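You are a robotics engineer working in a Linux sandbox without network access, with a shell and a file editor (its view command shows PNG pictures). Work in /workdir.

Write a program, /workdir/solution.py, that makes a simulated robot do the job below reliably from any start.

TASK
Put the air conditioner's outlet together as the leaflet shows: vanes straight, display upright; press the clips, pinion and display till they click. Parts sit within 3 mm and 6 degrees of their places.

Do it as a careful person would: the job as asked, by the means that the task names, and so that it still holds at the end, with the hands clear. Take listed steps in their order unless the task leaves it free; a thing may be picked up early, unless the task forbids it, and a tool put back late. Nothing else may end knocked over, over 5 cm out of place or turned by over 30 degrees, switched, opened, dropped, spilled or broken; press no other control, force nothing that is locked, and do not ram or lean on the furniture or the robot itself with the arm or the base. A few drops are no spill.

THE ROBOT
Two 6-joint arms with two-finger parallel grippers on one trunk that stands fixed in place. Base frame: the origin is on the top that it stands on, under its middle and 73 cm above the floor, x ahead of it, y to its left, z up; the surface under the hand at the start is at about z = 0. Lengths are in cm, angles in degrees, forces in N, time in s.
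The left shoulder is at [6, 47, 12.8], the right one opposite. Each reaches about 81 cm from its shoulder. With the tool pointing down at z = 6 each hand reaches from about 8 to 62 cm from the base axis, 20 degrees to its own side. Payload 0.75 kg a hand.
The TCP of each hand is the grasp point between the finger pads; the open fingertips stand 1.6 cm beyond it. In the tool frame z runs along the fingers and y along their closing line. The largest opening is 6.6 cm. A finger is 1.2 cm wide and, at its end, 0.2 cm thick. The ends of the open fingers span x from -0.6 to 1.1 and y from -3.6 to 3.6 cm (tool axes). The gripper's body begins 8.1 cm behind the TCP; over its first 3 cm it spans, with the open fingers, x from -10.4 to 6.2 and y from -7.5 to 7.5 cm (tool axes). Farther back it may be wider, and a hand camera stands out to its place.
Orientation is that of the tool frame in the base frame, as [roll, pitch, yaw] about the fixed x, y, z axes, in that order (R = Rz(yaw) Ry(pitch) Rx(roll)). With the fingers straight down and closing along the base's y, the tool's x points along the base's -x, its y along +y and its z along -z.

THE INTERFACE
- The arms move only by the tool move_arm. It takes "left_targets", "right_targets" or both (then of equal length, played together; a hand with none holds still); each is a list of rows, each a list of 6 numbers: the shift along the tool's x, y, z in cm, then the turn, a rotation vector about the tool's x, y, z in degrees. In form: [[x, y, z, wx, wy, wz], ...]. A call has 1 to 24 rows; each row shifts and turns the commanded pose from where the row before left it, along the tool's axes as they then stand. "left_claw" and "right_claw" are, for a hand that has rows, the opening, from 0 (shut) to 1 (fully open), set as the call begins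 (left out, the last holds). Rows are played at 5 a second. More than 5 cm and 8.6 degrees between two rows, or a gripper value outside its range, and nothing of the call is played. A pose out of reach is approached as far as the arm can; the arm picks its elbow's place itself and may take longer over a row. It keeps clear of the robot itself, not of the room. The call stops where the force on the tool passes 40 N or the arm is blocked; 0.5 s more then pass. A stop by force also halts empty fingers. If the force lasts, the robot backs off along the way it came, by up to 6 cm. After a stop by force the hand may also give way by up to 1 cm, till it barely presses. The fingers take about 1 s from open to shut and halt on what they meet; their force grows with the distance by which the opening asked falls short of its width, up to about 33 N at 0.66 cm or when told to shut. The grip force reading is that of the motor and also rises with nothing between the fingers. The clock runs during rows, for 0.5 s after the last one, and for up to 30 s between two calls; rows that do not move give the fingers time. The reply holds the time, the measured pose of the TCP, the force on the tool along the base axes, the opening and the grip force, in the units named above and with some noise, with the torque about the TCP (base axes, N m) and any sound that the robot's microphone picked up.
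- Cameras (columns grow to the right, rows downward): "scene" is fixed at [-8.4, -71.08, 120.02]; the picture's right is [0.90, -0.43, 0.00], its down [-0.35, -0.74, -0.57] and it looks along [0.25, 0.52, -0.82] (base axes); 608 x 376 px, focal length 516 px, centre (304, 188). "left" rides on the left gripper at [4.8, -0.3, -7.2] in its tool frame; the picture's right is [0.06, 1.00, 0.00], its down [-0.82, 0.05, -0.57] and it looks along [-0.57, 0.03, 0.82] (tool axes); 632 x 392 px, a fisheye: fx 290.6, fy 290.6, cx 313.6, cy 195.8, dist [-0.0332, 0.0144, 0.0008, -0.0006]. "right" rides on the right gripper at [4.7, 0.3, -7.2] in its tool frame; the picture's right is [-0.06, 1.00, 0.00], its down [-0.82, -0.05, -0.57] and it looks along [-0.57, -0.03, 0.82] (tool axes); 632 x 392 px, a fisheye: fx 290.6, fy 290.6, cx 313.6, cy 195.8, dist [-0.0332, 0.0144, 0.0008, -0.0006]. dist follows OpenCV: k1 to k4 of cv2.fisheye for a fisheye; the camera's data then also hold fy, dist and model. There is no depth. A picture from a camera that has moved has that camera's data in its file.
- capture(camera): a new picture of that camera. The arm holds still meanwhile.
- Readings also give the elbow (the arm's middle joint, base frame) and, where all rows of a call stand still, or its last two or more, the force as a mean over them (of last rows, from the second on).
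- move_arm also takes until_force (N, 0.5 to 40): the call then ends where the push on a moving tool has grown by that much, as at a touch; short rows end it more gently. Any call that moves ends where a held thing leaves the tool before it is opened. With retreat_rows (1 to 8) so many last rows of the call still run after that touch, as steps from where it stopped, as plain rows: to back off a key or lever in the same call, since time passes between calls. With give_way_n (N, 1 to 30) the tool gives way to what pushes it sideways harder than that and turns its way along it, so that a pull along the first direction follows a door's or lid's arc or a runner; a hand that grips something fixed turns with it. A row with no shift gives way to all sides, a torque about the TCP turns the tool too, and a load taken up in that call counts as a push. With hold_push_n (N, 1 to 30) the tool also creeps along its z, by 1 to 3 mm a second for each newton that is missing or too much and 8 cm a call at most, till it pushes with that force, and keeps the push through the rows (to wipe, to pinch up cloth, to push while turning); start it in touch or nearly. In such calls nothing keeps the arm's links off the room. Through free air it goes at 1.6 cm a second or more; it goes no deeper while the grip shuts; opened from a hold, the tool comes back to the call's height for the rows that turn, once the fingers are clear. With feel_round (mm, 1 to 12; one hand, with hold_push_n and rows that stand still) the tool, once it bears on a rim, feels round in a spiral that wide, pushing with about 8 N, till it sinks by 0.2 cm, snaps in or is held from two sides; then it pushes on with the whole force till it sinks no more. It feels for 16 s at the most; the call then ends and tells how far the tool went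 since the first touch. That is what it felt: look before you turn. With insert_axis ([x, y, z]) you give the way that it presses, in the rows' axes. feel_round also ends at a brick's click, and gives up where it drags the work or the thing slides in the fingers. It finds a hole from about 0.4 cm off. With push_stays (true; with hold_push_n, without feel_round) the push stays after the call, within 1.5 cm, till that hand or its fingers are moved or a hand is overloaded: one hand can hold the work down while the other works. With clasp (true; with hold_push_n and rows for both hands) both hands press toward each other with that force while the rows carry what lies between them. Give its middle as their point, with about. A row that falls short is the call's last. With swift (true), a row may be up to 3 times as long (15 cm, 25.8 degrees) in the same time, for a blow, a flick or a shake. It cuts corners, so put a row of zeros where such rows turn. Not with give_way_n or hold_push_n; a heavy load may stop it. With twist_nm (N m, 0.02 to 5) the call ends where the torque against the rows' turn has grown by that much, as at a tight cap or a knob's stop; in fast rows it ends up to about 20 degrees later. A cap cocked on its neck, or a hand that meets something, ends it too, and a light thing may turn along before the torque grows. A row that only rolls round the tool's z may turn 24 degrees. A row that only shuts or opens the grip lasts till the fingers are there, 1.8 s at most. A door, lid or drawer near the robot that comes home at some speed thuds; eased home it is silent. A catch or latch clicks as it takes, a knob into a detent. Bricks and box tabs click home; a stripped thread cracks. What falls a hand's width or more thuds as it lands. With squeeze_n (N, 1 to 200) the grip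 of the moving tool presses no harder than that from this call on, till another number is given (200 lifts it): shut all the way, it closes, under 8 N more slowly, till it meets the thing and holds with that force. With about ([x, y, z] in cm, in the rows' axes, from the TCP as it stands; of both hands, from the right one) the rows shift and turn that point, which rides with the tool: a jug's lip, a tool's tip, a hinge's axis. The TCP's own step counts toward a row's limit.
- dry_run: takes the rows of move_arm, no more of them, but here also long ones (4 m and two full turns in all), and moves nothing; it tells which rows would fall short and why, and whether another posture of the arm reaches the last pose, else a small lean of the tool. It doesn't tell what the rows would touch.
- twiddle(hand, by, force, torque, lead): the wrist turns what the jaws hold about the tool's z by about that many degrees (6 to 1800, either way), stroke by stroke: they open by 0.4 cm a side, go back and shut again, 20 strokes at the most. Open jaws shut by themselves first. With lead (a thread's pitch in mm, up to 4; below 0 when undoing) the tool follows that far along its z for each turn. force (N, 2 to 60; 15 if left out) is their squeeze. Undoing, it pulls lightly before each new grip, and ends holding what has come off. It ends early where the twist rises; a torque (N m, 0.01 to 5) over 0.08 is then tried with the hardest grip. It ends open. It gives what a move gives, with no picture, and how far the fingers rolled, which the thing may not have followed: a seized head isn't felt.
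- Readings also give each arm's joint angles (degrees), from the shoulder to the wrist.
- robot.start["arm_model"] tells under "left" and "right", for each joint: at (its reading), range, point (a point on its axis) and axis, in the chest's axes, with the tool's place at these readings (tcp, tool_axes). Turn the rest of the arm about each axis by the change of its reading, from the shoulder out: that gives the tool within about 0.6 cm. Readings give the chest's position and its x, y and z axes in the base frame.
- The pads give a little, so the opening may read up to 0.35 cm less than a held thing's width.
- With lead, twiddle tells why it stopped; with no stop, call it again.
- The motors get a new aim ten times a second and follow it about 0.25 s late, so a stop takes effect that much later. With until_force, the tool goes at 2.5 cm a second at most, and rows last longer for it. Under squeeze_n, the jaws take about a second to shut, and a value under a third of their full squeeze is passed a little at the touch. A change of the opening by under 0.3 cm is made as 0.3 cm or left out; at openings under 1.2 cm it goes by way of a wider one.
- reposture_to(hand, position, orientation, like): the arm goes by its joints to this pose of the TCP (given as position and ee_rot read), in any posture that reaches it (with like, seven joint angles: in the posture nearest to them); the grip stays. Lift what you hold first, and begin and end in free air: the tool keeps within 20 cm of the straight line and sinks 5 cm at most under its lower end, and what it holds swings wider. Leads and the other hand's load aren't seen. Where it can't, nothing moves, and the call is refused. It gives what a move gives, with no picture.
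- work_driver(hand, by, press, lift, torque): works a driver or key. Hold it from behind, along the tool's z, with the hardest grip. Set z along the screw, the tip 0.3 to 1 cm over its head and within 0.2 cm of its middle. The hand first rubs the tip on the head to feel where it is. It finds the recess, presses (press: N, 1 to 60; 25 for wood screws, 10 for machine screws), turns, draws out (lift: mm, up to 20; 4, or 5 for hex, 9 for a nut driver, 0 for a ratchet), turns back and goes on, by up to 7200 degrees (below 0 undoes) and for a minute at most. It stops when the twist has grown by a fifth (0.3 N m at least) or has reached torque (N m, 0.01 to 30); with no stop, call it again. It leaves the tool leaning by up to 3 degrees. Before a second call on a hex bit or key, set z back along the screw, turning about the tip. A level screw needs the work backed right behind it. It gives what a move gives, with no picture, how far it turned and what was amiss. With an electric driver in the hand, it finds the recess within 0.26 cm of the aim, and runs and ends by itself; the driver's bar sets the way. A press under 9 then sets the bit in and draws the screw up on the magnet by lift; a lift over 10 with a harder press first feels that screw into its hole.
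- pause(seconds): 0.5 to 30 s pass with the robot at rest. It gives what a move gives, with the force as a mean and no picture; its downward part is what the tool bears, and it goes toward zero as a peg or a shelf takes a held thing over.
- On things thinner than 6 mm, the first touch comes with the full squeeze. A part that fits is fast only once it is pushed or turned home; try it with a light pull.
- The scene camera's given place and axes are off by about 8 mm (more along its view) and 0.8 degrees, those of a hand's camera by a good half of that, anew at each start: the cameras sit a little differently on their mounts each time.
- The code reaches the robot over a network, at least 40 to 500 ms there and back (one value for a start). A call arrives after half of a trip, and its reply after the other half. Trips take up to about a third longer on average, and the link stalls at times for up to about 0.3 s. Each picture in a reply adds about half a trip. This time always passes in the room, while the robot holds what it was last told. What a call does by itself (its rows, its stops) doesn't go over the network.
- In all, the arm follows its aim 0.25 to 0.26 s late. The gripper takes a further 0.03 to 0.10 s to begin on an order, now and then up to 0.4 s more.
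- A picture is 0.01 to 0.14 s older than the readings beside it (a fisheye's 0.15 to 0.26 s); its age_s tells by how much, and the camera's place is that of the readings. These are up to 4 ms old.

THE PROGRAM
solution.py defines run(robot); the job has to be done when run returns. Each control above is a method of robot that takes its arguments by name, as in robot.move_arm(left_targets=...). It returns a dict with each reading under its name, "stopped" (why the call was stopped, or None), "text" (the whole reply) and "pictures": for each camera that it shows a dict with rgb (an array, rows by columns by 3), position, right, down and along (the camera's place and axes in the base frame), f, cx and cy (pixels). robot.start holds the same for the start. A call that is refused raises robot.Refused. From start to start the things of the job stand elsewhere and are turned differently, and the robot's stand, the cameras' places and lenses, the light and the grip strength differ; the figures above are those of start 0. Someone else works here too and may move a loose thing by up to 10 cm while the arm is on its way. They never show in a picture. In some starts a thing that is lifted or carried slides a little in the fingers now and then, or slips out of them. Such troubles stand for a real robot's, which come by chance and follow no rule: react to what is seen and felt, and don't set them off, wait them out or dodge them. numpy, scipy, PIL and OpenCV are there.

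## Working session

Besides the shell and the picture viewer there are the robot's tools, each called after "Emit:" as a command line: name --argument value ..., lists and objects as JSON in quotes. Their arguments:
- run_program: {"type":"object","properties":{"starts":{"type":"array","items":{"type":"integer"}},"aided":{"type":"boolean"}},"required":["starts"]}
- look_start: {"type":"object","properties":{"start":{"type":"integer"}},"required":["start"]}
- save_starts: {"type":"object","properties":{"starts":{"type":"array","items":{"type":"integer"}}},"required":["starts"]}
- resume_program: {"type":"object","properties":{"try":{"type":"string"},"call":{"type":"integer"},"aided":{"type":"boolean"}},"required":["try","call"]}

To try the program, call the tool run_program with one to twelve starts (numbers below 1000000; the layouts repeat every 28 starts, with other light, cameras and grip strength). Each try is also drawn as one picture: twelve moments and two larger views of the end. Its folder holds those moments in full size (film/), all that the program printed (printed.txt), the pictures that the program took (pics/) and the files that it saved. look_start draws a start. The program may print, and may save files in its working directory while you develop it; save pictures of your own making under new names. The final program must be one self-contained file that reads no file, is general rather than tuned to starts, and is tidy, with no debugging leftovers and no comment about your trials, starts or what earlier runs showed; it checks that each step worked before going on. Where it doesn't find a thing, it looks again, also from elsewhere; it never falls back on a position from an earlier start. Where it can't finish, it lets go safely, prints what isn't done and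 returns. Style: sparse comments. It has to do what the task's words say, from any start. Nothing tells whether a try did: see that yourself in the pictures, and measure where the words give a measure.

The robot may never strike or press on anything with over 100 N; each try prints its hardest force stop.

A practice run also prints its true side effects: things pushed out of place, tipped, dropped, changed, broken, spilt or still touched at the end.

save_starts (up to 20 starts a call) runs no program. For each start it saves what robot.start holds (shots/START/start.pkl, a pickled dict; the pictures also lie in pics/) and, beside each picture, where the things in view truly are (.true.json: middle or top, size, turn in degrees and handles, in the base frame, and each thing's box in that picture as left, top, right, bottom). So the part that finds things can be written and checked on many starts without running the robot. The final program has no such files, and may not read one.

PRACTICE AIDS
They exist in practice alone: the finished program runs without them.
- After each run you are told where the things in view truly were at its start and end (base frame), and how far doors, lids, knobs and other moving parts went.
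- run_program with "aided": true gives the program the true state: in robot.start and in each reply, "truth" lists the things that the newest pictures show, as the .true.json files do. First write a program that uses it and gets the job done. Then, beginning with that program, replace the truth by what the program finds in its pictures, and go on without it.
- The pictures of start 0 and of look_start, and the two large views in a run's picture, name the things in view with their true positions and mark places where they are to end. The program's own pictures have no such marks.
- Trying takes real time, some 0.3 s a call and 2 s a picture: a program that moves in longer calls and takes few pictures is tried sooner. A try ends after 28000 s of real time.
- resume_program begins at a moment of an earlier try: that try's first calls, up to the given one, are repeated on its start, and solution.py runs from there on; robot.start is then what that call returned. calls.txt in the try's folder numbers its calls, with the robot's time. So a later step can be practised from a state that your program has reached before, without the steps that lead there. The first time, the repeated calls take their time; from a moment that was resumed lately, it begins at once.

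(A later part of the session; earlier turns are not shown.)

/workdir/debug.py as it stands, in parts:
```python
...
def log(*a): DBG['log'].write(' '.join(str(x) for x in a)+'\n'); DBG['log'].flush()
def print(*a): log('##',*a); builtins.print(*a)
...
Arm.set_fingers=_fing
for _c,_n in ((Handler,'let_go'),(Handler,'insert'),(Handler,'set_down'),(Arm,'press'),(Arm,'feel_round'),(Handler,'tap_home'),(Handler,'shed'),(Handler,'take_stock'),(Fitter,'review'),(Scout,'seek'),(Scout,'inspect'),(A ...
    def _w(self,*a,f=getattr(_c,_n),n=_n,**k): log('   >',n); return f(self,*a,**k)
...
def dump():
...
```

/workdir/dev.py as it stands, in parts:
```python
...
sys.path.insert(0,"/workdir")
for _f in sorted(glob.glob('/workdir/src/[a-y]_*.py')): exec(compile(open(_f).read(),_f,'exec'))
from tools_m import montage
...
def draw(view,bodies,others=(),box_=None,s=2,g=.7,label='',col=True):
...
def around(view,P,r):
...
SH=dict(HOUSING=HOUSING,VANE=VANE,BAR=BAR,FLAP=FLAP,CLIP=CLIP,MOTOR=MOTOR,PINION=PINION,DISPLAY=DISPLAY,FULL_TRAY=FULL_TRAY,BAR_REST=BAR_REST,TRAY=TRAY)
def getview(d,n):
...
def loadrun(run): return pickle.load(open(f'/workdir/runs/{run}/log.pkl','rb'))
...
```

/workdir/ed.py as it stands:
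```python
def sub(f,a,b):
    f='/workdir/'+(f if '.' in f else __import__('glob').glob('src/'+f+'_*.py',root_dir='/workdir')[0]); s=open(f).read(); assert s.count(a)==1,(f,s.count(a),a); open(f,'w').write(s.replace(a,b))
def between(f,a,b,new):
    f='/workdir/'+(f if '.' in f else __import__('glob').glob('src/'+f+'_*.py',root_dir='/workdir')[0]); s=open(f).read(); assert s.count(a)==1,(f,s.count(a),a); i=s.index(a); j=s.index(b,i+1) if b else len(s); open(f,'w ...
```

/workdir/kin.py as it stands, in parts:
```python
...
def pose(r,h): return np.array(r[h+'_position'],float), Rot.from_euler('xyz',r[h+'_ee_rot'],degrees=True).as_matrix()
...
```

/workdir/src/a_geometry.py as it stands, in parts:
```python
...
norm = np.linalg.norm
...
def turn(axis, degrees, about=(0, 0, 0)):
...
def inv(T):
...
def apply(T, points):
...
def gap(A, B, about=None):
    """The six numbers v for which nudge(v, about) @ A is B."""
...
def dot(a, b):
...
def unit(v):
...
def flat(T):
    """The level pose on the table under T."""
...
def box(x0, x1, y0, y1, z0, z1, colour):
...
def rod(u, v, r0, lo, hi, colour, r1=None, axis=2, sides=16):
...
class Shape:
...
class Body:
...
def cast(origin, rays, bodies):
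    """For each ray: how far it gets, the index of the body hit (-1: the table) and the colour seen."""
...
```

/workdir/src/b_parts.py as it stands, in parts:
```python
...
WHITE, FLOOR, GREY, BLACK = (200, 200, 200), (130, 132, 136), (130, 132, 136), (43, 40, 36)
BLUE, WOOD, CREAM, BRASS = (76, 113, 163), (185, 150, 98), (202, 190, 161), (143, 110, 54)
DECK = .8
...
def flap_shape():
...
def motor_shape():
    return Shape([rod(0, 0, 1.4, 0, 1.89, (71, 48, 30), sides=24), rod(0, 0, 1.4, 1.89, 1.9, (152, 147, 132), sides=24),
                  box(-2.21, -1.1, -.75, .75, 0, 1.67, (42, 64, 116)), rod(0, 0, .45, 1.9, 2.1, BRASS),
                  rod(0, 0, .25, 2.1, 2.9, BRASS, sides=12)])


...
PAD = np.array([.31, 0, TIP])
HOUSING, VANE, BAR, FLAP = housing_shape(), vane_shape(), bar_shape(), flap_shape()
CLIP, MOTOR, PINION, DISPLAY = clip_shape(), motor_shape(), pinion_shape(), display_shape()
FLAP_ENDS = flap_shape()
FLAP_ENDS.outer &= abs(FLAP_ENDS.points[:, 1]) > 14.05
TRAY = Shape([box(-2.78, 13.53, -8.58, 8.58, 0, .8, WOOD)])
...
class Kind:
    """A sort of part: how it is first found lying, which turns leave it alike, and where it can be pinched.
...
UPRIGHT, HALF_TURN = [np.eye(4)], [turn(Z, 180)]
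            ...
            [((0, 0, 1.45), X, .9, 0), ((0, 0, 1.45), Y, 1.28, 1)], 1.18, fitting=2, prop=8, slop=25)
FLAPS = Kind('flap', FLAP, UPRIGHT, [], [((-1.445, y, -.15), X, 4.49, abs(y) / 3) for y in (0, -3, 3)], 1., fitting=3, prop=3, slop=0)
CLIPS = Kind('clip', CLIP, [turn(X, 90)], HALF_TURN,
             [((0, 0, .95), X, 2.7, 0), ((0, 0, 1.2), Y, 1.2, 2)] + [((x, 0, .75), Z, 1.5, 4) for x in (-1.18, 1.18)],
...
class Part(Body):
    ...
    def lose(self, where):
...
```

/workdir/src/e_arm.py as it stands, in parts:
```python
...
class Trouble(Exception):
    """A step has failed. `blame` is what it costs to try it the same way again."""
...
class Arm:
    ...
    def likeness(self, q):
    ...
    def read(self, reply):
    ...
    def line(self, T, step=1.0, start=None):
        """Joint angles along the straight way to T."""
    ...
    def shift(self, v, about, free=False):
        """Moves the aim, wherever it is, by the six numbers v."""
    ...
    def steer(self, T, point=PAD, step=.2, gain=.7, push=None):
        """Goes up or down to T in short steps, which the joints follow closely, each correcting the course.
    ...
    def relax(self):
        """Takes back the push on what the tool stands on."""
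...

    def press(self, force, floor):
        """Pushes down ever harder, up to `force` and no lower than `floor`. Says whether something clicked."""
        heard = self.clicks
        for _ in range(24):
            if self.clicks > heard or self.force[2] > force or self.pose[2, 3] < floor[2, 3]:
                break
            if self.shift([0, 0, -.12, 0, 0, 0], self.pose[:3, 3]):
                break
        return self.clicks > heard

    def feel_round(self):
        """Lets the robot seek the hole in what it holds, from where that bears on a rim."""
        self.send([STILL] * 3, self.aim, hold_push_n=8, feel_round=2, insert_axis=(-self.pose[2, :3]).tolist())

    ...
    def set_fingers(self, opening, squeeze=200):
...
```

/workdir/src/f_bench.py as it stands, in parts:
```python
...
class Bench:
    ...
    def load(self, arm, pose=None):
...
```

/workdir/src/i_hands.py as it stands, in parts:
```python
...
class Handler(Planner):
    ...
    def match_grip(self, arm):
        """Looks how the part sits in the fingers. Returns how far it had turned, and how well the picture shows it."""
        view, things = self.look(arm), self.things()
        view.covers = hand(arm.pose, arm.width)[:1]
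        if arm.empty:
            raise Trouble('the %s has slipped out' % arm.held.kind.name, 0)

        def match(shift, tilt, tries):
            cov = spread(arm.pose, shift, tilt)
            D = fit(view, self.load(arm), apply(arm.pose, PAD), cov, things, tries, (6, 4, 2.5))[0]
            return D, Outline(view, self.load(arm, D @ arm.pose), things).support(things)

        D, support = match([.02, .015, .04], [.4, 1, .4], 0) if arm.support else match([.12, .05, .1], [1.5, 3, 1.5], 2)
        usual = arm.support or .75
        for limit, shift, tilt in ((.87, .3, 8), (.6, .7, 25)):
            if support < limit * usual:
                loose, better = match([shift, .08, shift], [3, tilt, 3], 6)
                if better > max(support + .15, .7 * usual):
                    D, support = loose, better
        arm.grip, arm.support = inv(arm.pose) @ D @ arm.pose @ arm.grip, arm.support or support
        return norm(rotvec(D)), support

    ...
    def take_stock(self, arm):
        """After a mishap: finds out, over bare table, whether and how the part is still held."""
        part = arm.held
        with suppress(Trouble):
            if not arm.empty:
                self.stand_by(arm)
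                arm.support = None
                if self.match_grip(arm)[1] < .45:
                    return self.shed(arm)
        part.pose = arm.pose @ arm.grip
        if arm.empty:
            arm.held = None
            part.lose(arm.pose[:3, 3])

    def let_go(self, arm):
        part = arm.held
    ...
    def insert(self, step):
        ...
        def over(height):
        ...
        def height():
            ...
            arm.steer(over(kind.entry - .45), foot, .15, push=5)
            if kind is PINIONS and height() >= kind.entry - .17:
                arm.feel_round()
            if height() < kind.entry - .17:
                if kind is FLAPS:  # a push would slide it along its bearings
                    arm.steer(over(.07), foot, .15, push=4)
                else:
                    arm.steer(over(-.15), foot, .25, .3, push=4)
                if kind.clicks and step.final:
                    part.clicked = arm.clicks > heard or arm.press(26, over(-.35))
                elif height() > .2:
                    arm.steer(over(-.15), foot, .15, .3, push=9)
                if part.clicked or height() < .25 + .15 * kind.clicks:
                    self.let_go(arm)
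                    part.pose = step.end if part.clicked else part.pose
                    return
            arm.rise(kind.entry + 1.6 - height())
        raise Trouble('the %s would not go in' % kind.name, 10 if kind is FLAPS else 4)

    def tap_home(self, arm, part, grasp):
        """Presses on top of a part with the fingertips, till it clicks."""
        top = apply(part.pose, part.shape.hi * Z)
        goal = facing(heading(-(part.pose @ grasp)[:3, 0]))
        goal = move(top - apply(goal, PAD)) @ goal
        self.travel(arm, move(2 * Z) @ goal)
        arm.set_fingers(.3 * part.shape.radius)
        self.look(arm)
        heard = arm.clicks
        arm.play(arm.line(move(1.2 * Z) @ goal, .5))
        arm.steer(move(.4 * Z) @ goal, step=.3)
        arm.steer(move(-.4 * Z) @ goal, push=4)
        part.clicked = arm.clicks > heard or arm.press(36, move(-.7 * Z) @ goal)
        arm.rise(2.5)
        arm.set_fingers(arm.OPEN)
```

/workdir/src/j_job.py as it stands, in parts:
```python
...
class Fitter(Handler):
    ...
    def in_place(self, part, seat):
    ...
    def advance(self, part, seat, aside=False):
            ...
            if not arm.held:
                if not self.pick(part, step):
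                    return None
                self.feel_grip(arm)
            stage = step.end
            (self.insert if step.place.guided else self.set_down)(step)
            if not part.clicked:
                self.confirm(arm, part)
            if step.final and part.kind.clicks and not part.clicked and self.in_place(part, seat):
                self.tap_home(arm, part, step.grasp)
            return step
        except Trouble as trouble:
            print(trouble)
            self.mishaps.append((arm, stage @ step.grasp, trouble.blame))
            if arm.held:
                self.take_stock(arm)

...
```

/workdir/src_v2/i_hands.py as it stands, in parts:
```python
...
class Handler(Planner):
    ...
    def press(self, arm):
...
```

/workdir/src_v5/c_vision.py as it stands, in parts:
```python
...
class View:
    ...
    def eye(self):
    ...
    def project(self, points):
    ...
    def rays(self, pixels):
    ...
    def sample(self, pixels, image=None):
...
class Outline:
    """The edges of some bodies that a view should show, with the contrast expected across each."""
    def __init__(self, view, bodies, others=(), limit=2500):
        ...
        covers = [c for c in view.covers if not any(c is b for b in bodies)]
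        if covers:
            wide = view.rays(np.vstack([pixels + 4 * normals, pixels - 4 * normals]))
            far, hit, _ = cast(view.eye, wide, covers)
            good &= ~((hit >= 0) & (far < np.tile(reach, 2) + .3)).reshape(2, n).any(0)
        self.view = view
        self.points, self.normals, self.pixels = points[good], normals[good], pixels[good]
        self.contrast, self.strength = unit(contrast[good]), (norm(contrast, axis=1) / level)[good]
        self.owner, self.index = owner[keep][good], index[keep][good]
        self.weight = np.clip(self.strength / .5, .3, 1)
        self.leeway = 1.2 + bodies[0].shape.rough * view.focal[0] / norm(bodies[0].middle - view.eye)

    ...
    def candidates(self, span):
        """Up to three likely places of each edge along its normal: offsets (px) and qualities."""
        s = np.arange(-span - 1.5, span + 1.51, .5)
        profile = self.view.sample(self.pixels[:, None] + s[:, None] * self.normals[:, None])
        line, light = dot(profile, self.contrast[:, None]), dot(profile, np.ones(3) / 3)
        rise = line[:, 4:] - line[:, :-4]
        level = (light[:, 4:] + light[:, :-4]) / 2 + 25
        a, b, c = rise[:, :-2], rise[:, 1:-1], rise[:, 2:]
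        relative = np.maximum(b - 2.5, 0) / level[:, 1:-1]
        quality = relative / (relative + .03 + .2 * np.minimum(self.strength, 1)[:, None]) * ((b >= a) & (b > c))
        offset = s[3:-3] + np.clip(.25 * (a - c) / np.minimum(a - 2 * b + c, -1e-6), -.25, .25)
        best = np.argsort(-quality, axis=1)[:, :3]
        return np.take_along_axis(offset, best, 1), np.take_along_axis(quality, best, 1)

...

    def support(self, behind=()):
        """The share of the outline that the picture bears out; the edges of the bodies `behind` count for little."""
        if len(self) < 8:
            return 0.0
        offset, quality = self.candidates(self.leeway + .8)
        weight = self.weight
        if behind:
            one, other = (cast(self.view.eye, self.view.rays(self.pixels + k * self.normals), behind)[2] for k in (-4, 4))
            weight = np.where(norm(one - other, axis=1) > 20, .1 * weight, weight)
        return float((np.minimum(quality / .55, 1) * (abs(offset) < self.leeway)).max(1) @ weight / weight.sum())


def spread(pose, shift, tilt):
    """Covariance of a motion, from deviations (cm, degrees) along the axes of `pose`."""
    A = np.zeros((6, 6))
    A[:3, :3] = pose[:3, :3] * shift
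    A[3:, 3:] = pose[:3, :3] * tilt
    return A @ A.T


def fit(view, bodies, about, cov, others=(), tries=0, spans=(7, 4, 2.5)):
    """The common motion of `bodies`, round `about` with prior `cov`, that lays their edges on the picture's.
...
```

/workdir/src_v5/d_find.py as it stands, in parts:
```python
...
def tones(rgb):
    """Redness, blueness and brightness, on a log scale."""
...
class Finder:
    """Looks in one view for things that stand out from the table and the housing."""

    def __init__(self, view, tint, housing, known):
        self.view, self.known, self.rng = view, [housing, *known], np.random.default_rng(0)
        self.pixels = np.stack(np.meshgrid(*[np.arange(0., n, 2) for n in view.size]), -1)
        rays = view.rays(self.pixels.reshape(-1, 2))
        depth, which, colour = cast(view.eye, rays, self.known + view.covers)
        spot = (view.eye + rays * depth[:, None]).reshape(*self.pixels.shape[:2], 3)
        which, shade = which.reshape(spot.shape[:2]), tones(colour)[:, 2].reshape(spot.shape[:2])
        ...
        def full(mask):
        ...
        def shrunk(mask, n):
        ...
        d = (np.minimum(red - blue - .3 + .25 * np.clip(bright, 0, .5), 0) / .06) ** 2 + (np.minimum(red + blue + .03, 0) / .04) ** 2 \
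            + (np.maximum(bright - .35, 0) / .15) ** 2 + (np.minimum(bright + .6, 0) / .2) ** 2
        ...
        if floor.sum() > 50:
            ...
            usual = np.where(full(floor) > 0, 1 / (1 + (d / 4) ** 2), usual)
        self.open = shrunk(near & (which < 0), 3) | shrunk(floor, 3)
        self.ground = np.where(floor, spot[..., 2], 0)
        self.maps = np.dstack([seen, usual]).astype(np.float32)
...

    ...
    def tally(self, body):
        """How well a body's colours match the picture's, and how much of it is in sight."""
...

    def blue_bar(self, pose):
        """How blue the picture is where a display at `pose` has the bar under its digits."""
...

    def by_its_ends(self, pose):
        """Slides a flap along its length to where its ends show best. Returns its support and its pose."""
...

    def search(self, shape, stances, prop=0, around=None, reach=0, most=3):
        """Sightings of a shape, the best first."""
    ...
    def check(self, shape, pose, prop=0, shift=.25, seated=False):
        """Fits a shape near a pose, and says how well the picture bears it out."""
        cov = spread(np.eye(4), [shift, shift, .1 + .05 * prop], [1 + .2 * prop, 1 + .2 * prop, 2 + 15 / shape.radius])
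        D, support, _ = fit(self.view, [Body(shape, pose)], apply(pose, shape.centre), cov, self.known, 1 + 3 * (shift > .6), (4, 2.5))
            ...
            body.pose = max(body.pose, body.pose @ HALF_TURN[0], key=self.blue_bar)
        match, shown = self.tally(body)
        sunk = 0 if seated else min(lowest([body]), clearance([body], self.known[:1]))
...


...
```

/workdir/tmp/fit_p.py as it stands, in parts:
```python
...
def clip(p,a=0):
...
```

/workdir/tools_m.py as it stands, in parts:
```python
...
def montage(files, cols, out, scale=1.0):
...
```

View /workdir/tmp/m.png

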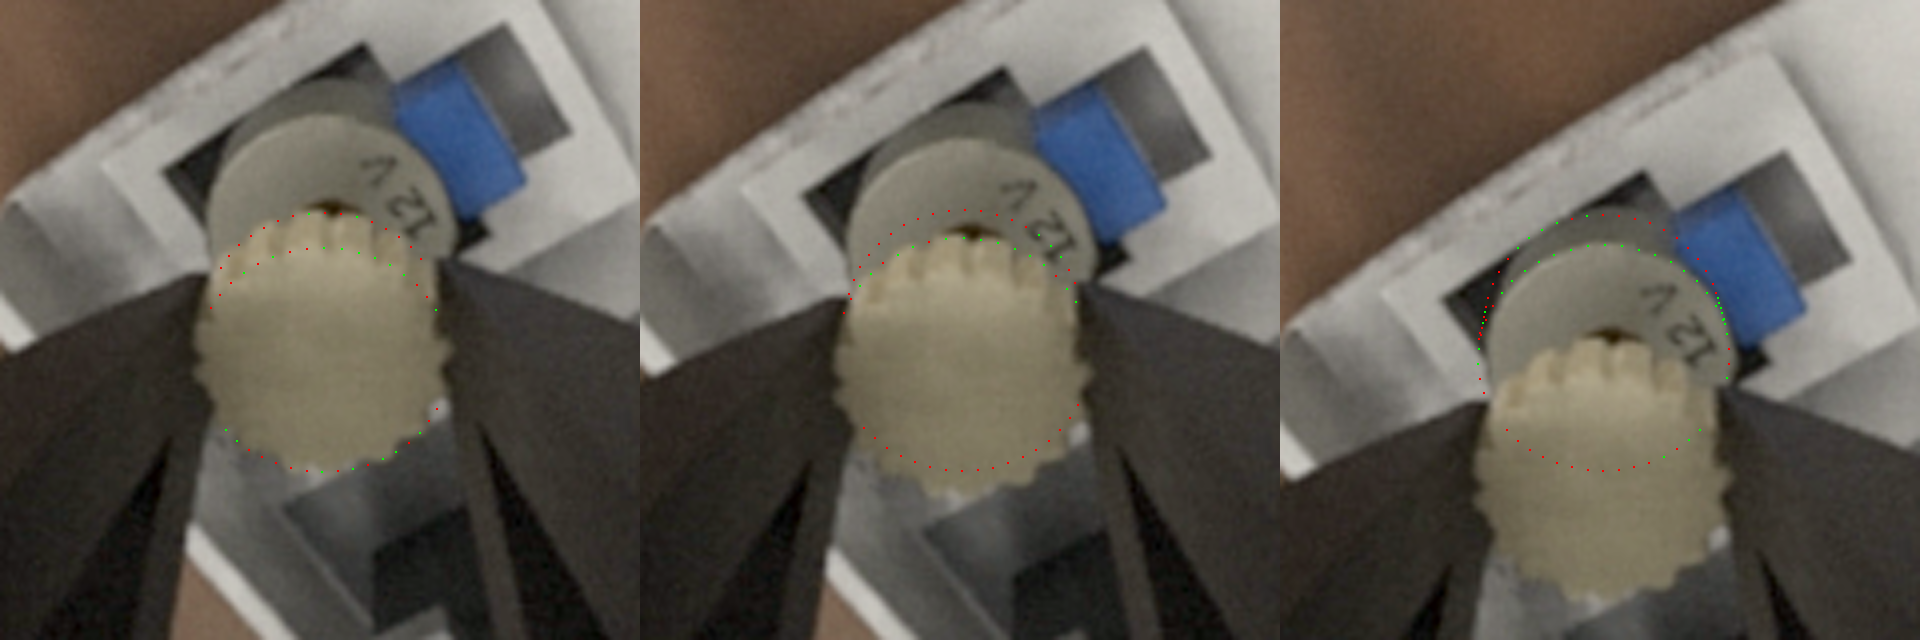

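```bash
cd /workdir && for s in 78 81 86; do echo == $s; grep -v "  cmd\|steer\|fingers [0-9]\|> rise" runs/029_start$s/log.txt | tac | awk '{print} /DROP/{exit}' | tac | cut -c1-130 | head -34; done;  echo == 85; grep -v "  cmd\|steer\|fingers [0-9]\|> rise" runs/029_start85/log.txt | tac | awk '{print} /DROP/{exit}' | tac | cut -c1-130 | head -24
```

```text
== 78
## DROP motor [ 29.7 -20.3   6.9] t2548
[168 r c1403 H 0.86 d[-0.28 -0.52 -0.33]]
     grip 0.00 of  [-0. -0.  0.  0.  0.  0.] w 0.00
## the motor has slipped out
   > take_stock
   > seek
[169 r c1406 H 0.76 d[0.1  0.02 0.54]]
[170 r c1409]
[171 r c1412 H 0.86 d[0.17 0.08 0.15]]
[172 r c1415]
[173 l c1419 H 1.00 d[ 0.38 -0.16 -0.29]]
[174 r c1423 H 0.87 d[-0.54 -0.36 -0.75]]
[175 l c1427 H 0.79 d[ 0.02 -0.2   0.06]]
[176 r c1431]
[177 r c1434]
[178 l c1438 H 0.67 d[-0.12  0.4  -0.24]]
[179 l c1441 H 0.71 d[ 0.31 -0.21  0.26]]
[180 r c1445 H 0.77 d[-0.08  0.31  0.17]]
[181 r c1448 H 0.80 d[-0.16 -0.02 -0.32]]
[182 l c1452 H 0.84 d[0.22 0.05 0.26]]
[183 r c1456]
[184 r c1460]
[185 l c1465 H 0.77 d[-0.46  0.14 -0.18]]
[186 r c1469]
[187 r c1472 H 0.89 d[-0.27 -0.21 -0.12]]
   > inspect
[188 r c1475 H 0.80 d[-0.23 -0.27 -0.24]]
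     check MOTOR 0.30 sup 0.42 shown 1.00 [ 0.02  0.    0.06 -0.08 -0.5  -4.82] [ 30.13 -24.     1.52]
     check MOTOR 0.13 sup 0.41 shown 1.00 [ 0.26 -0.01 -0.03  0.08  0.24  4.55] [ 30.7  -22.99   2.1 ]
     check MOTOR 0.06 sup 0.21 shown 0.45 [ 0.08 -0.06  0.04 -0.4   0.53 -2.73] [ 31.64 -17.71   2.95]
     check MOTOR 0.32 sup 0.44 shown 1.00 [ 0.02 -0.01  0.08 -0.67 -0.64 -3.83] [ 30.13 -24.02   1.54]
[189 r c1478]
[190 r c1481 H 0.89 d[ 0.29  0.15 -0.03]]
[191 l c1485]
== 81
## DROP vane [26.9 16.4  9.5] t407
   REPLY left None ['head pan, tilt: [-3.6, 57.8]', 'heard: thud']
   REPLY left None ['head pan, tilt: [-3.6, 57.8]']
[59 l c223 H 0.78 d[ 0.02  0.23 -0.17]]
     grip 0.00 of  [ 0. -0. -0.  0.  0.  0.] w 0.00
## the vane has slipped out
   > take_stock
   > seek
[60 l c226 H 0.83 d[ 0.16 -0.24  0.3 ]]
[61 l c229 H 0.76 d[-0.12  0.16  0.15]]
   > inspect
[62 r c234]
     check VANE 0.00 sup 0.00 shown 1.00 [-0.   -0.01 -0.   -0.    0.    0.05] [ -2.46 -11.8    0.61]
     check VANE 0.08 sup 0.19 shown 0.32 [-0.11  0.07  0.04 -0.07 -0.05 -1.7 ] [ 1.89 -2.77  0.86]
     check VANE 0.00 sup 0.02 shown 1.00 [ 0.51 -1.07 -0.34 -0.08  0.07 -0.57] [ -1.93 -12.86   0.27]
[63 r c238 H 0.89 d[0.11 0.06 0.2 ]]
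[64 r c241 H 0.85 d[-0.13  0.04 -0.04]]
[65 l c245 H 0.81 d[-0.12  0.12 -0.17]]
   > inspect
[66 l c248 H 0.83 d[ 0.12 -0.57  0.1 ]]
     check VANE 0.01 sup 0.06 shown 1.00 [-0.56  0.09 -0.02  0.05 -0.1  -5.02] [12.67 15.88  2.71]
     check VANE 0.00 sup 0.00 shown 0.13 [-0. -0.  0.  0.  0.  0.] [15.78  7.94  2.94]
     check VANE 0.01 sup 0.07 shown 1.00 [-0.54  0.07 -0.07  0.1   1.1  -5.18] [12.69 15.87  2.65]
[67 l c251]
   > inspect
[68 l c254 H 0.83 d[ 0.32 -0.09  0.13]]
     check VANE 0.27 sup 0.32 shown 1.00 [-0.66 -0.08  0.26 -0.28  0.04 -4.94] [36.36  8.64  0.99]
     check VANE 0.36 sup 0.42 shown 1.00 [ 0.09 -0.06 -0.47  0.68 -0.2   1.18] [36.69  8.63  1.1 ]
     check VANE 0.17 sup 0.22 shown 0.97 [ 0.14 -0.03  0.15 -0.07 -0.22 -0.39] [36.84  8.6   1.25]
     check VANE 0.16 sup 0.20 shown 0.92 [ 0.57  0.16  0.16 -0.17 -0.05  0.4 ] [36.55  8.17  1.32]
     check VANE 0.31 sup 0.37 shown 0.98 [-0.72 -0.27 -0.64  0.57  0.97 -8.48] [36.35  8.4   0.08]
[69 r c258 H 0.73 d[-0.25 -0.18 -0.15]]
[70 r c261]
[71 r c264 H 0.85 d[-0.27 -0.13 -0.26]]
== 86
## DROP vane [18.9 30.3  9.7] t754
[83 l c467 H 0.76 d[ 0.14 -0.21  0.47]]
     grip 0.00 of  [ 0.  0. -0.  0.  0.  0.] w 0.00
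## the vane has slipped out
   > take_stock
   > seek
[84 r c471 H 0.80 d[ 0.11  0.12 -0.03]]
[85 r c474 H 0.84 d[ 0.02 -0.01 -0.16]]
[86 l c478 H 0.78 d[ 0.03 -0.31  0.27]]
[87 r c482 H 0.83 d[ 0.01 -0.05 -0.16]]
[88 l c486 H 0.82 d[ 0.53 -0.14  0.12]]
[89 l c489 H 0.73 d[-0.01  0.12 -0.06]]
[90 r c493]
[91 r c496 H 0.81 d[-0.02  0.11  0.02]]
[92 r c499 H 0.91 d[0.18 0.14 0.05]]
[93 l c503]
[94 l c507 H 0.80 d[-0.    0.12 -0.08]]
[95 r c511 H 0.78 d[-0.46  0.08 -0.4 ]]
[96 l c515 H 0.75 d[-0.09  0.21 -0.21]]
[97 r c519 H 0.84 d[ 0.06 -0.02  0.13]]
[98 r c522]
[99 l c526 H 0.82 d[ 0.17 -0.17  0.16]]
[100 r c530 H 0.85 d[-0.01  0.14  0.15]]
[101 r c533 H 0.81 d[-0.14  0.11 -0.1 ]]
[102 r c536 H 0.85 d[0.   0.17 0.16]]
   > inspect
[103 l c540 H 0.85 d[-0.17  0.01 -0.18]]
     check VANE 0.07 sup 0.13 shown 0.93 [ 0.96 -0.23  0.1   0.14  0.74 -4.99] [4.15 3.24 2.79]
     check VANE 0.08 sup 0.31 shown 0.48 [ 0.24  0.24 -0.94 -0.61 -0.8   4.43] [-4.62 -6.83  1.99]
     check VANE 0.05 sup 0.20 shown 0.17 [ 0.39 -0.09 -0.12 -0.2   0.08  1.27] [-1.24  2.4   0.62]
     check VANE 0.09 sup 0.17 shown 0.88 [ 0.99 -0.36  0.22 -1.57  1.7  -3.32] [4.18 3.07 2.91]
[104 l c543 H 0.69 d[-0.   -0.09  0.33]]
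[105 r c547 H 0.74 d[-0.11  0.17  0.19]]
[106 l c551]
== 85
## DROP flap [35.8 -2.1  7.1] t1439
[120 r c871]
     grip 0.00 of  [0. 0. 0. 0. 0. 0.] w 0.00
## the flap has slipped out
   > take_stock
   > seek
[121 l c875 H 0.90 d[ 0.09 -0.24  0.01]]
   > inspect
[122 r c879]
     check FLAP 0.89 sup 0.89 shown 1.00 [-0.11 -0.04 -0.14 -0.84 -0.7  -0.78] [42.4  -1.19  0.47]
NO PLAN flap [42.4  -1.19  0.47]
   > inspect
[123 r c882 H 0.79 d[ 0.24 -0.16 -0.07]]
     check FLAP 0.90 sup 0.90 shown 1.00 [-0.01  0.    0.02 -0.32 -0.58 -0.05] [42.39 -1.19  0.5 ]
   > inspect
[124 r c885]
     check FLAP 0.89 sup 0.89 shown 1.00 [ 0.04 -0.03 -0.07  0.34  0.28  0.08] [42.43 -1.22  0.43]
NO PLAN flap [42.43 -1.22  0.43]
   > inspect
[125 r c888 H 0.79 d[-0.04 -0.11  0.  ]]
     check FLAP 0.92 sup 0.92 shown 1.00 [-0.02  0.03  0.02 -0.   -0.58  0.09] [42.41 -1.19  0.45]
   > inspect
[126 r c891]
     check FLAP 0.89 sup 0.89 shown 1.00 [-0.01 -0.03  0.01 -0.05  0.69 -0.08] [42.41 -1.21  0.46]
```

```bash
cd /workdir && export OMP_NUM_THREADS=1 OPENBLAS_NUM_THREADS=1 && python3 -c "
exec(open('dev.py').read())
ims=[]
for run,ns,P in (('029_start78',[169,188],(30.1,-24.3,1.1)),('029_start81',[60,61,68],(36.5,8.2,.6)),('029_start86',[86,88],(17.4,30.2,3.5)),('029_start85',[122],(42.4,-1.2,.4))):
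    d=loadrun(run)
    for n in ns:
        v=getview(d,n); fs=[f for f in v.fits if f[0] not in('HOUSING','F','TRAY')]
        fs=[f for f in fs if norm((v.pose@f[1])[:3,3]-P)<5]
        f=max(fs,key=lambda f:f[2]) if fs else None
        ims.append(draw(v,[Body(SH[f[0]],v.pose@f[1])] if f else [],v.covers,around(v,np.array(P),70),s=2.7,label='%s %d'%(run[-2:],n)))
montage(ims,4,'tmp/m.png')
"
```

```text
(no output)
```

View /workdir/tmp/m.png

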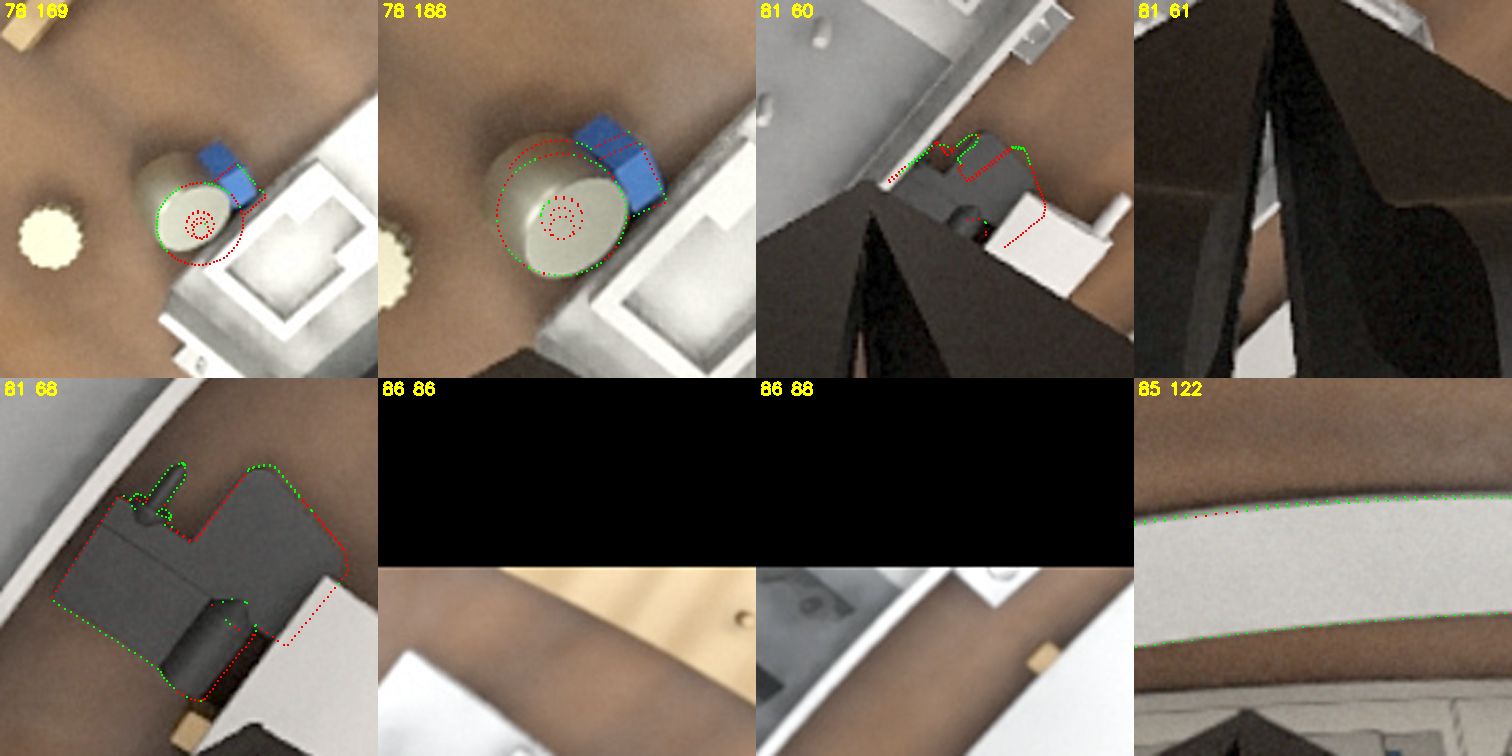

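```bash
cd /workdir && cat > tmp/clk.py <<'E'
import re,glob,sys,collections
import numpy as np
out=collections.defaultdict(list)
for f in sorted(sum((glob.glob('runs/%s_*/log.txt'%p) for p in sys.argv[1:]),[])):
    plan='';F=[]
    for l in open(f):
        if l.startswith('PLAN'): plan=[w for w in l.split()[1:3] if w in('clip','pinion','display')]; F=[]
        m=re.search(r'off\s+\S+\s+\S+\s+(\S+).*\| F\s+\S+\s+\S+\s+(\S+) b',l)
        if m: F.append((float(m[2]),float(m[1])))
        if 'heard' in l and plan and ('snap' in l or 'click' in l): out[plan[0]].append(max([x[0] for x in F[-3:]])); 
        elif 'heard' in l: out['other '+re.search(r"heard[^']*",l)[0]].append(f.split('/')[1])
for k,v in out.items(): print(k,len(v),np.percentile(v,[0,10,50,90,100]).round(1) if not k.startswith('other') else v[:12])
E
python3 tmp/clk.py 026 027 028 029; cat tmp/mv.py; python3 tmp/mv.py 026 028 029 2>&1 | tail -20
```

```text
clip 46 [15.9 18.  19.8 20.9 21.9]
pinion 21 [14.6 15.3 17.3 19.8 23. ]
display 21 [13.7 14.8 15.8 17.1 17.5]
other heard: thud 2 ['029_start81', '029_start87']
import sys,glob,re,numpy as np
for f in sorted(sum([glob.glob('runs/%s*/log.txt'%a) for a in sys.argv[1:]],[])):
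    last=None; out=[]; picked=False
    for l in open(f):
        if 'fingers 0.00' in l or '##' in l: last=None
        if '> seek' in l: out.append('seek')
        if l.startswith('PLAN'):
            p=np.array(re.search(r'from \[([^\]]*)\]',l)[1].split(),float); nm=l[5:l.index(' t')]
            if last and last[0]==nm and np.linalg.norm(p-last[1])>1.2: out.append('%s %.1f %s'%(nm,np.linalg.norm(p-last[1]),re.search(r' t(\d+)',l)[0]))
            last=nm,p
    if out: print(f[5:-8],out)
026_start39 ['left clip 7.1  t1872', 'display 17.2  t2382']
026_start41 ['left clip 9.8  t1450']
026_start60 ['left link bar 13.6  t1228']
028_start62 ['left clip 10.1  t1792']
028_start64 ['left clip 11.4  t1642']
028_start71 ['left clip 39.6  t1620']
028_start74 ['right clip 8.7  t1610']
028_start76 ['left link bar 4.9  t1330']
029_start78 ['seek', 'seek']
029_start80 ['seek', 'flap 3.7  t1482', 'seek', 'seek']
029_start81 ['seek', 'seek']
029_start82 ['seek', 'seek', 'left clip 21.0  t2777', 'seek', 'left clip 5.2  t3036', 'motor 9.7  t3932', 'pinion 1.3  t4173', 'pinion 1.5  t4272', 'seek']
029_start85 ['seek']
029_start86 ['seek']
029_start87 ['left clip 56.7  t1945', 'seek', 'seek', 'seek']
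```

```bash
cd /workdir && export OMP_NUM_THREADS=1 OPENBLAS_NUM_THREADS=1 && cp -r src src_v6 && cat > tmp/e1.py <<'E'
from ed import *
# motor: underside, and its turn from the connector
sub('b',"""    return Shape([rod(0, 0, 1.4, 0, 1.89, (71, 48, 30), sides=24), rod(0, 0, 1.4, 1.89, 1.9, (152, 147, 132), sides=24),
                  box(-2.21, -1.1, -.75, .75, 0, 1.67, (42, 64, 116)), rod(0, 0, .45, 1.9, 2.1, BRASS),
                  rod(0, 0, .25, 2.1, 2.9, BRASS, sides=12)])""",
"""    return Shape([box(-2.21, -1.1, -.75, .75, 0, 1.67, (42, 64, 116)), rod(0, 0, 1.4, .01, 1.89, (71, 48, 30), sides=24),
                  rod(0, 0, 1.4, 0, .01, STEEL, sides=24), rod(0, 0, 1.4, 1.89, 1.9, STEEL, sides=24),
                  rod(0, 0, .45, 1.9, 2.1, BRASS), rod(0, 0, .25, 2.1, 2.9, BRASS, sides=12)])""")
sub('b',"BLUE, WOOD, CREAM, BRASS = (76, 113, 163), (185, 150, 98), (202, 190, 161), (143, 110, 54)",
"BLUE, WOOD, CREAM, BRASS, STEEL = (76, 113, 163), (185, 150, 98), (202, 190, 161), (143, 110, 54), (152, 147, 132)")
sub('b',"""FLAPS = Kind('flap', FLAP, UPRIGHT, [], [((-1.445, y, -.15), X, 4.49, abs(y) / 3) for y in (0, -3, 3)], 1., fitting=3, prop=3, slop=0)""",
"""FLAPS = Kind('flap', FLAP, UPRIGHT, [], [((-1.445, y, -.15), X, 4.49, abs(y) / 3) for y in (0, -3, 3)]
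             + [((0, y, .05), X, .56, 15) for y in (-15.3, 15.3)], 1., fitting=3, prop=3, slop=0)""")
between('d',"    def blue_bar(self, pose):","    def by_its_ends",'''    def bluest(self, poses, points):
        """The pose that lays the points of a part's blue mark on the bluest pixels."""
        seen = self.view.sample(self.view.project(np.array([apply(pose, points) for pose in poses])), self.maps)
        return poses[np.clip(seen[..., 1] - seen[..., 0], 0, .6).mean(1).argmax()]

''')
between('d',"        cov = spread(np.eye(4), [shift, shift, .1 + .05 * prop]","        match, shown = self.tally(body)",'''        def fitted(pose):
            D, support, _ = fit(self.view, [Body(shape, pose)], apply(pose, shape.centre), cov, self.known, 1 + 3 * (shift > .6), (4, 2.5))
            return support, D @ pose

        cov = spread(np.eye(4), [shift, shift, .1 + .05 * prop], [1 + .2 * prop, 1 + .2 * prop, 2 + 15 / shape.radius])
        support, pose = fitted(pose)
        if shape is FLAP:
            support, pose = max((.4 * support, pose), self.by_its_ends(pose), key=lambda r: r[0])
        if shape is DISPLAY:
            pose = self.bluest([pose, pose @ HALF_TURN[0]], DISPLAY_MARK)
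        if shape is MOTOR:
            turned = self.bluest([pose @ turn(Z, a) for a in range(0, 360, 5)], MOTOR_MARK)
            if norm(gap(pose, turned)[3:]) > 8:
                support, pose = max((support - .1, pose), fitted(turned), key=lambda r: r[0])
        body = Body(shape, pose)
''')
sub('b',"FLAP_ENDS = flap_shape()","""DISPLAY_MARK = [(-1.2, y, 2.22) for y in (-.3, 0, .3)]
MOTOR_MARK = list(product((-2.15, -1.6), np.linspace(-.75, .75, 7), (.1, .8, 1.6)))
FLAP_ENDS = flap_shape()""")
# the tray is searched too
sub('d',"        self.open = shrunk(near & (which < 0), 3) | shrunk(floor, 3)\n        self.ground = np.where(floor, spot[..., 2], 0)",
"""        tray = near & np.isin(which, [k for k, body in enumerate(self.known) if body.shape is TRAY])
        usual = np.where(full(tray) > 0, likeness(seen, tones(WOOD)), usual)
        self.open = shrunk(near & (which < 0), 3) | shrunk(floor, 3) | shrunk(tray, 3)
        self.ground = np.where(floor | tray, spot[..., 2], 0)""")
sub('d',"stand out from the table and the housing.","stand out from the table, the tray and the housing.")
# edges that differ in hue alone
sub('c',"        self.owner, self.index =","""        hues = colour[1:] / colour[1:].mean(2, keepdims=True)
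        self.hue = (unit(hues[0] - hues[1]) * (norm(hues[0] - hues[1], axis=1, keepdims=True) > .2))[good]
        self.owner, self.index =""")
sub('c',"""        rise = line[:, 4:] - line[:, :-4]
        level = (light[:, 4:] + light[:, :-4]) / 2 + 25
""","""        hue = dot(profile, self.hue[:, None]) / (light + 10) - self.hue.sum(1, keepdims=True) * light / (light + 10)
        level = (light[:, 4:] + light[:, :-4]) / 2 + 25
        rise = np.maximum(line[:, 4:] - line[:, :-4], (hue[:, 4:] - hue[:, :-4]) * (level - 15))
""")
between('c',"    def support(self, behind=()):","def spread",'''    def support(self, behind=(), own=0.0):
        """The share of the outline that the picture bears out.

        Edges that the bodies `behind` would explain count for little, and it falls if under `own` are left.
        """
        if len(self) < 8:
            return 0.0
        offset, quality = self.candidates(self.leeway + .8)
        weight = self.weight
        if behind:
            one, other = (cast(self.view.eye, self.view.rays(self.pixels + k * self.normals), behind)[2] for k in (-4, 4))
            weight = np.where(norm(one - other, axis=1) > 20, .1 * weight, weight)
        borne = (np.minimum(quality / .55, 1) * (abs(offset) < self.leeway)).max(1)
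        return float(borne @ weight / max(weight.sum(), own * self.weight.sum()))


''')
E
python3 tmp/e1.py && cat > tmp/cmp_sup.py <<'E'
import sys,pickle
src=sys.argv[1]
s=open('dev.py').read().replace('/workdir/src/','/workdir/%s/'%src); exec(s)
out=[]
for run in ('028_start62','028_start73','029_start82','029_start81'):
    d=loadrun(run)
    for n in range(20,len(d['views']),3):
        v=getview(d,n)
        for f in v.fits:
            if f[0] in SH: out.append((f[0],f[2],Outline(v,[Body(SH[f[0]],v.pose@f[1])]).support()))
pickle.dump(out,open('tmp/sup_%s.pkl'%src,'wb'))
E
python3 tmp/cmp_sup.py src_v6; python3 tmp/cmp_sup.py src; python3 -c "
import pickle,numpy as np
a,b=[pickle.load(open('tmp/sup_%s.pkl'%s,'rb')) for s in ('src_v6','src')]
for k in sorted({x[0] for x in a}):
    A=np.array([(x[2],y[2]) for x,y in zip(a,b) if x[0]==k])
    print(k,len(A),*['[%.1f-%.1f] n%d %+.3f max %+.2f;'%(lo,hi,m.sum(),(A[m,1]-A[m,0]).mean(),(A[m,1]-A[m,0]).max()) for lo,hi in((0,.4),(.4,.65),(.65,1.01)) for m in [(A[:,0]>=lo)&(A[:,0]<hi)] if m.any()])
"
```

```text
BAR 154 [0.0-0.4] n75 +0.005 max +0.03; [0.4-0.7] n17 +0.016 max +0.09; [0.7-1.0] n62 +0.022 max +0.12;
BAR_REST 57 [0.0-0.4] n14 +0.000 max +0.00; [0.7-1.0] n43 +0.000 max +0.00;
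CLIP 70 [0.0-0.4] n5 +0.205 max +0.32; [0.4-0.7] n22 +0.029 max +0.24; [0.7-1.0] n43 +0.020 max +0.16;
DISPLAY 61 [0.0-0.4] n28 +0.002 max +0.01; [0.4-0.7] n8 +0.050 max +0.12; [0.7-1.0] n25 +0.019 max +0.08;
FLAP 152 [0.0-0.4] n46 +0.001 max +0.01; [0.4-0.7] n27 +0.000 max +0.00; [0.7-1.0] n79 +0.000 max +0.00;
FULL_TRAY 8 [0.0-0.4] n6 +0.006 max +0.01; [0.7-1.0] n2 +0.002 max +0.00;
HOUSING 202 [0.0-0.4] n16 +0.003 max +0.02; [0.4-0.7] n67 +0.005 max +0.02; [0.7-1.0] n119 +0.002 max +0.01;
MOTOR 77 [0.0-0.4] n18 +0.014 max +0.05; [0.4-0.7] n17 -0.040 max +0.03; [0.7-1.0] n42 -0.005 max +0.04;
PINION 124 [0.0-0.4] n41 +0.001 max +0.02; [0.4-0.7] n56 +0.002 max +0.02; [0.7-1.0] n27 +0.001 max +0.01;
TRAY 11 [0.7-1.0] n11 +0.000 max +0.00;
VANE 170 [0.0-0.4] n87 +0.009 max +0.09; [0.4-0.7] n42 +0.028 max +0.13; [0.7-1.0] n41 +0.002 max +0.05;
```

```bash
cd /workdir && export OMP_NUM_THREADS=1 OPENBLAS_NUM_THREADS=1 && cat > tmp/e2.py <<'E'
from ed import *
sub('c',"(light + 10) - self.hue.sum(1, keepdims=True) * light / (light + 10)","(light + 10)")
# slides
between('i',"        def match(shift, tilt, tries):","        arm.grip, arm.support = inv(arm.pose) @ D",'''        def match(cov, tries, own=0.0):
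            D = fit(view, self.load(arm), apply(arm.pose, PAD), cov, things, tries, (6, 4, 2.5))[0]
            return D, Outline(view, self.load(arm, D @ arm.pose), things).support(things, own)

        if arm.support:
            D, support = match(spread(arm.pose, [.02, .015, .04], [.4, 1, .4]), 0)
        else:
            D, support = match(spread(arm.pose, [.12, .05, .1], [1.5, 3, 1.5]), 2)
        usual = arm.support or .75
        for limit, drop, tilt in ((.87, .3, 8), (.6, .7, 25)):
            if support < limit * usual:
                loose, better = match(spread(flat(arm.pose), [drop / 2, .08, drop], [3, tilt, 3]), 6, .4)
                if better > max(support + .15, .7 * usual):
                    D, support = loose, better
''')
between('i',"                if kind.clicks and step.final:\n","            arm.rise(kind.entry + 1.6 - height())",'''                if kind.clicks and step.final:
                    arm.press(30, over(-.35), heard)
                    part.clicked = arm.clicks > heard
                elif height() > .2:
                    arm.steer(over(-.15), foot, .15, .3, push=9)
                if part.clicked if kind.clicks and step.final else height() < .25:
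                    self.let_go(arm)
                    part.pose = step.end if part.clicked else part.pose
                    return
                if height() < .25:
                    arm.rise(kind.entry + 1.6 - height())
                    raise Trouble('the %s did not click' % kind.name, 2)
''')
between('i',"\n    def tap_home(",None,"")
between('e',"    def press(self, force, floor):","    def feel_round",'''    def press(self, force, floor, heard):
        """Pushes down ever harder, up to `force` and no lower than `floor`, till more than `heard` clicks are counted."""
        for _ in range(30):
            if self.clicks > heard or self.force[2] > force or self.pose[2, 3] < floor[2, 3]:
                break
            if self.shift([0, 0, -.12, 0, 0, 0], self.pose[:3, 3]):
                break
        self.relax()

''')
sub('j',"""            if step.final and part.kind.clicks and not part.clicked and self.in_place(part, seat):
                self.tap_home(arm, part, step.grasp)
""","")
sub('i',"""            arm.held = None
            part.lose(arm.pose[:3, 3])
""","""            arm.held = None
            arm.set_fingers(arm.OPEN)
            part.lose(arm.pose[:3, 3])
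""")
E
python3 tmp/e2.py; sed -i "s/(Handler,'tap_home'),//" debug.py; grep -n "def insert" -A48 src/i_hands.py
```

```text
150:    def insert(self, step):
151-        """Lowers the held part onto what guides it. Where it bears on a rim, it is tried a little to the side."""
152-        arm, part, kind = step.arm, step.arm.held, step.arm.held.kind
153-        heard, aside = arm.clicks, 0
154-
155-        def over(height):
156-            return move(aside + height * Z) @ step.end @ inv(arm.grip)
157-
158-        def height():
159-            return -gap(arm.pose, over(0), apply(arm.pose, foot))[2]
160-
161-        self.travel(arm, over(kind.entry + 2.6))
162-        self.check_descent(arm, over(0))
163-        self.feel_grip(arm)
164-        arm.play(arm.line(over(kind.entry + 1.4), .5))
165-        part.offered = step.final
166-        for attempt in range(3 if kind in (FLAPS, PINIONS) else 6):
167-            foot, aside = arm.grip[:3, 3], apply(turn(Z, 137.5 * attempt), X) * .075 * attempt ** .5
168-            arm.steer(over(kind.entry + .8), foot, .3)
169-            self.feel_grip(arm)
170-            arm.steer(over(kind.entry + .15), foot, .15)
171-            arm.steer(over(kind.entry - .45), foot, .15, push=5)
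172-            if kind is PINIONS and height() >= kind.entry - .17:
173-                arm.feel_round()
174-            if height() < kind.entry - .17:
175-                if kind is FLAPS:  # a push would slide it along its bearings
176-                    arm.steer(over(.07), foot, .15, push=4)
177-                else:
178-                    arm.steer(over(-.15), foot, .25, .3, push=4)
179-                if kind.clicks and step.final:
180-                    arm.press(30, over(-.35), heard)
181-                    part.clicked = arm.clicks > heard
182-                elif height() > .2:
183-                    arm.steer(over(-.15), foot, .15, .3, push=9)
184-                if part.clicked if kind.clicks and step.final else height() < .25:
185-                    self.let_go(arm)
186-                    part.pose = step.end if part.clicked else part.pose
187-                    return
188-                if height() < .25:
189-                    arm.rise(kind.entry + 1.6 - height())
190-                    raise Trouble('the %s did not click' % kind.name, 2)
191-            arm.rise(kind.entry + 1.6 - height())
192-        raise Trouble('the %s would not go in' % kind.name, 10 if kind is FLAPS else 4)
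```

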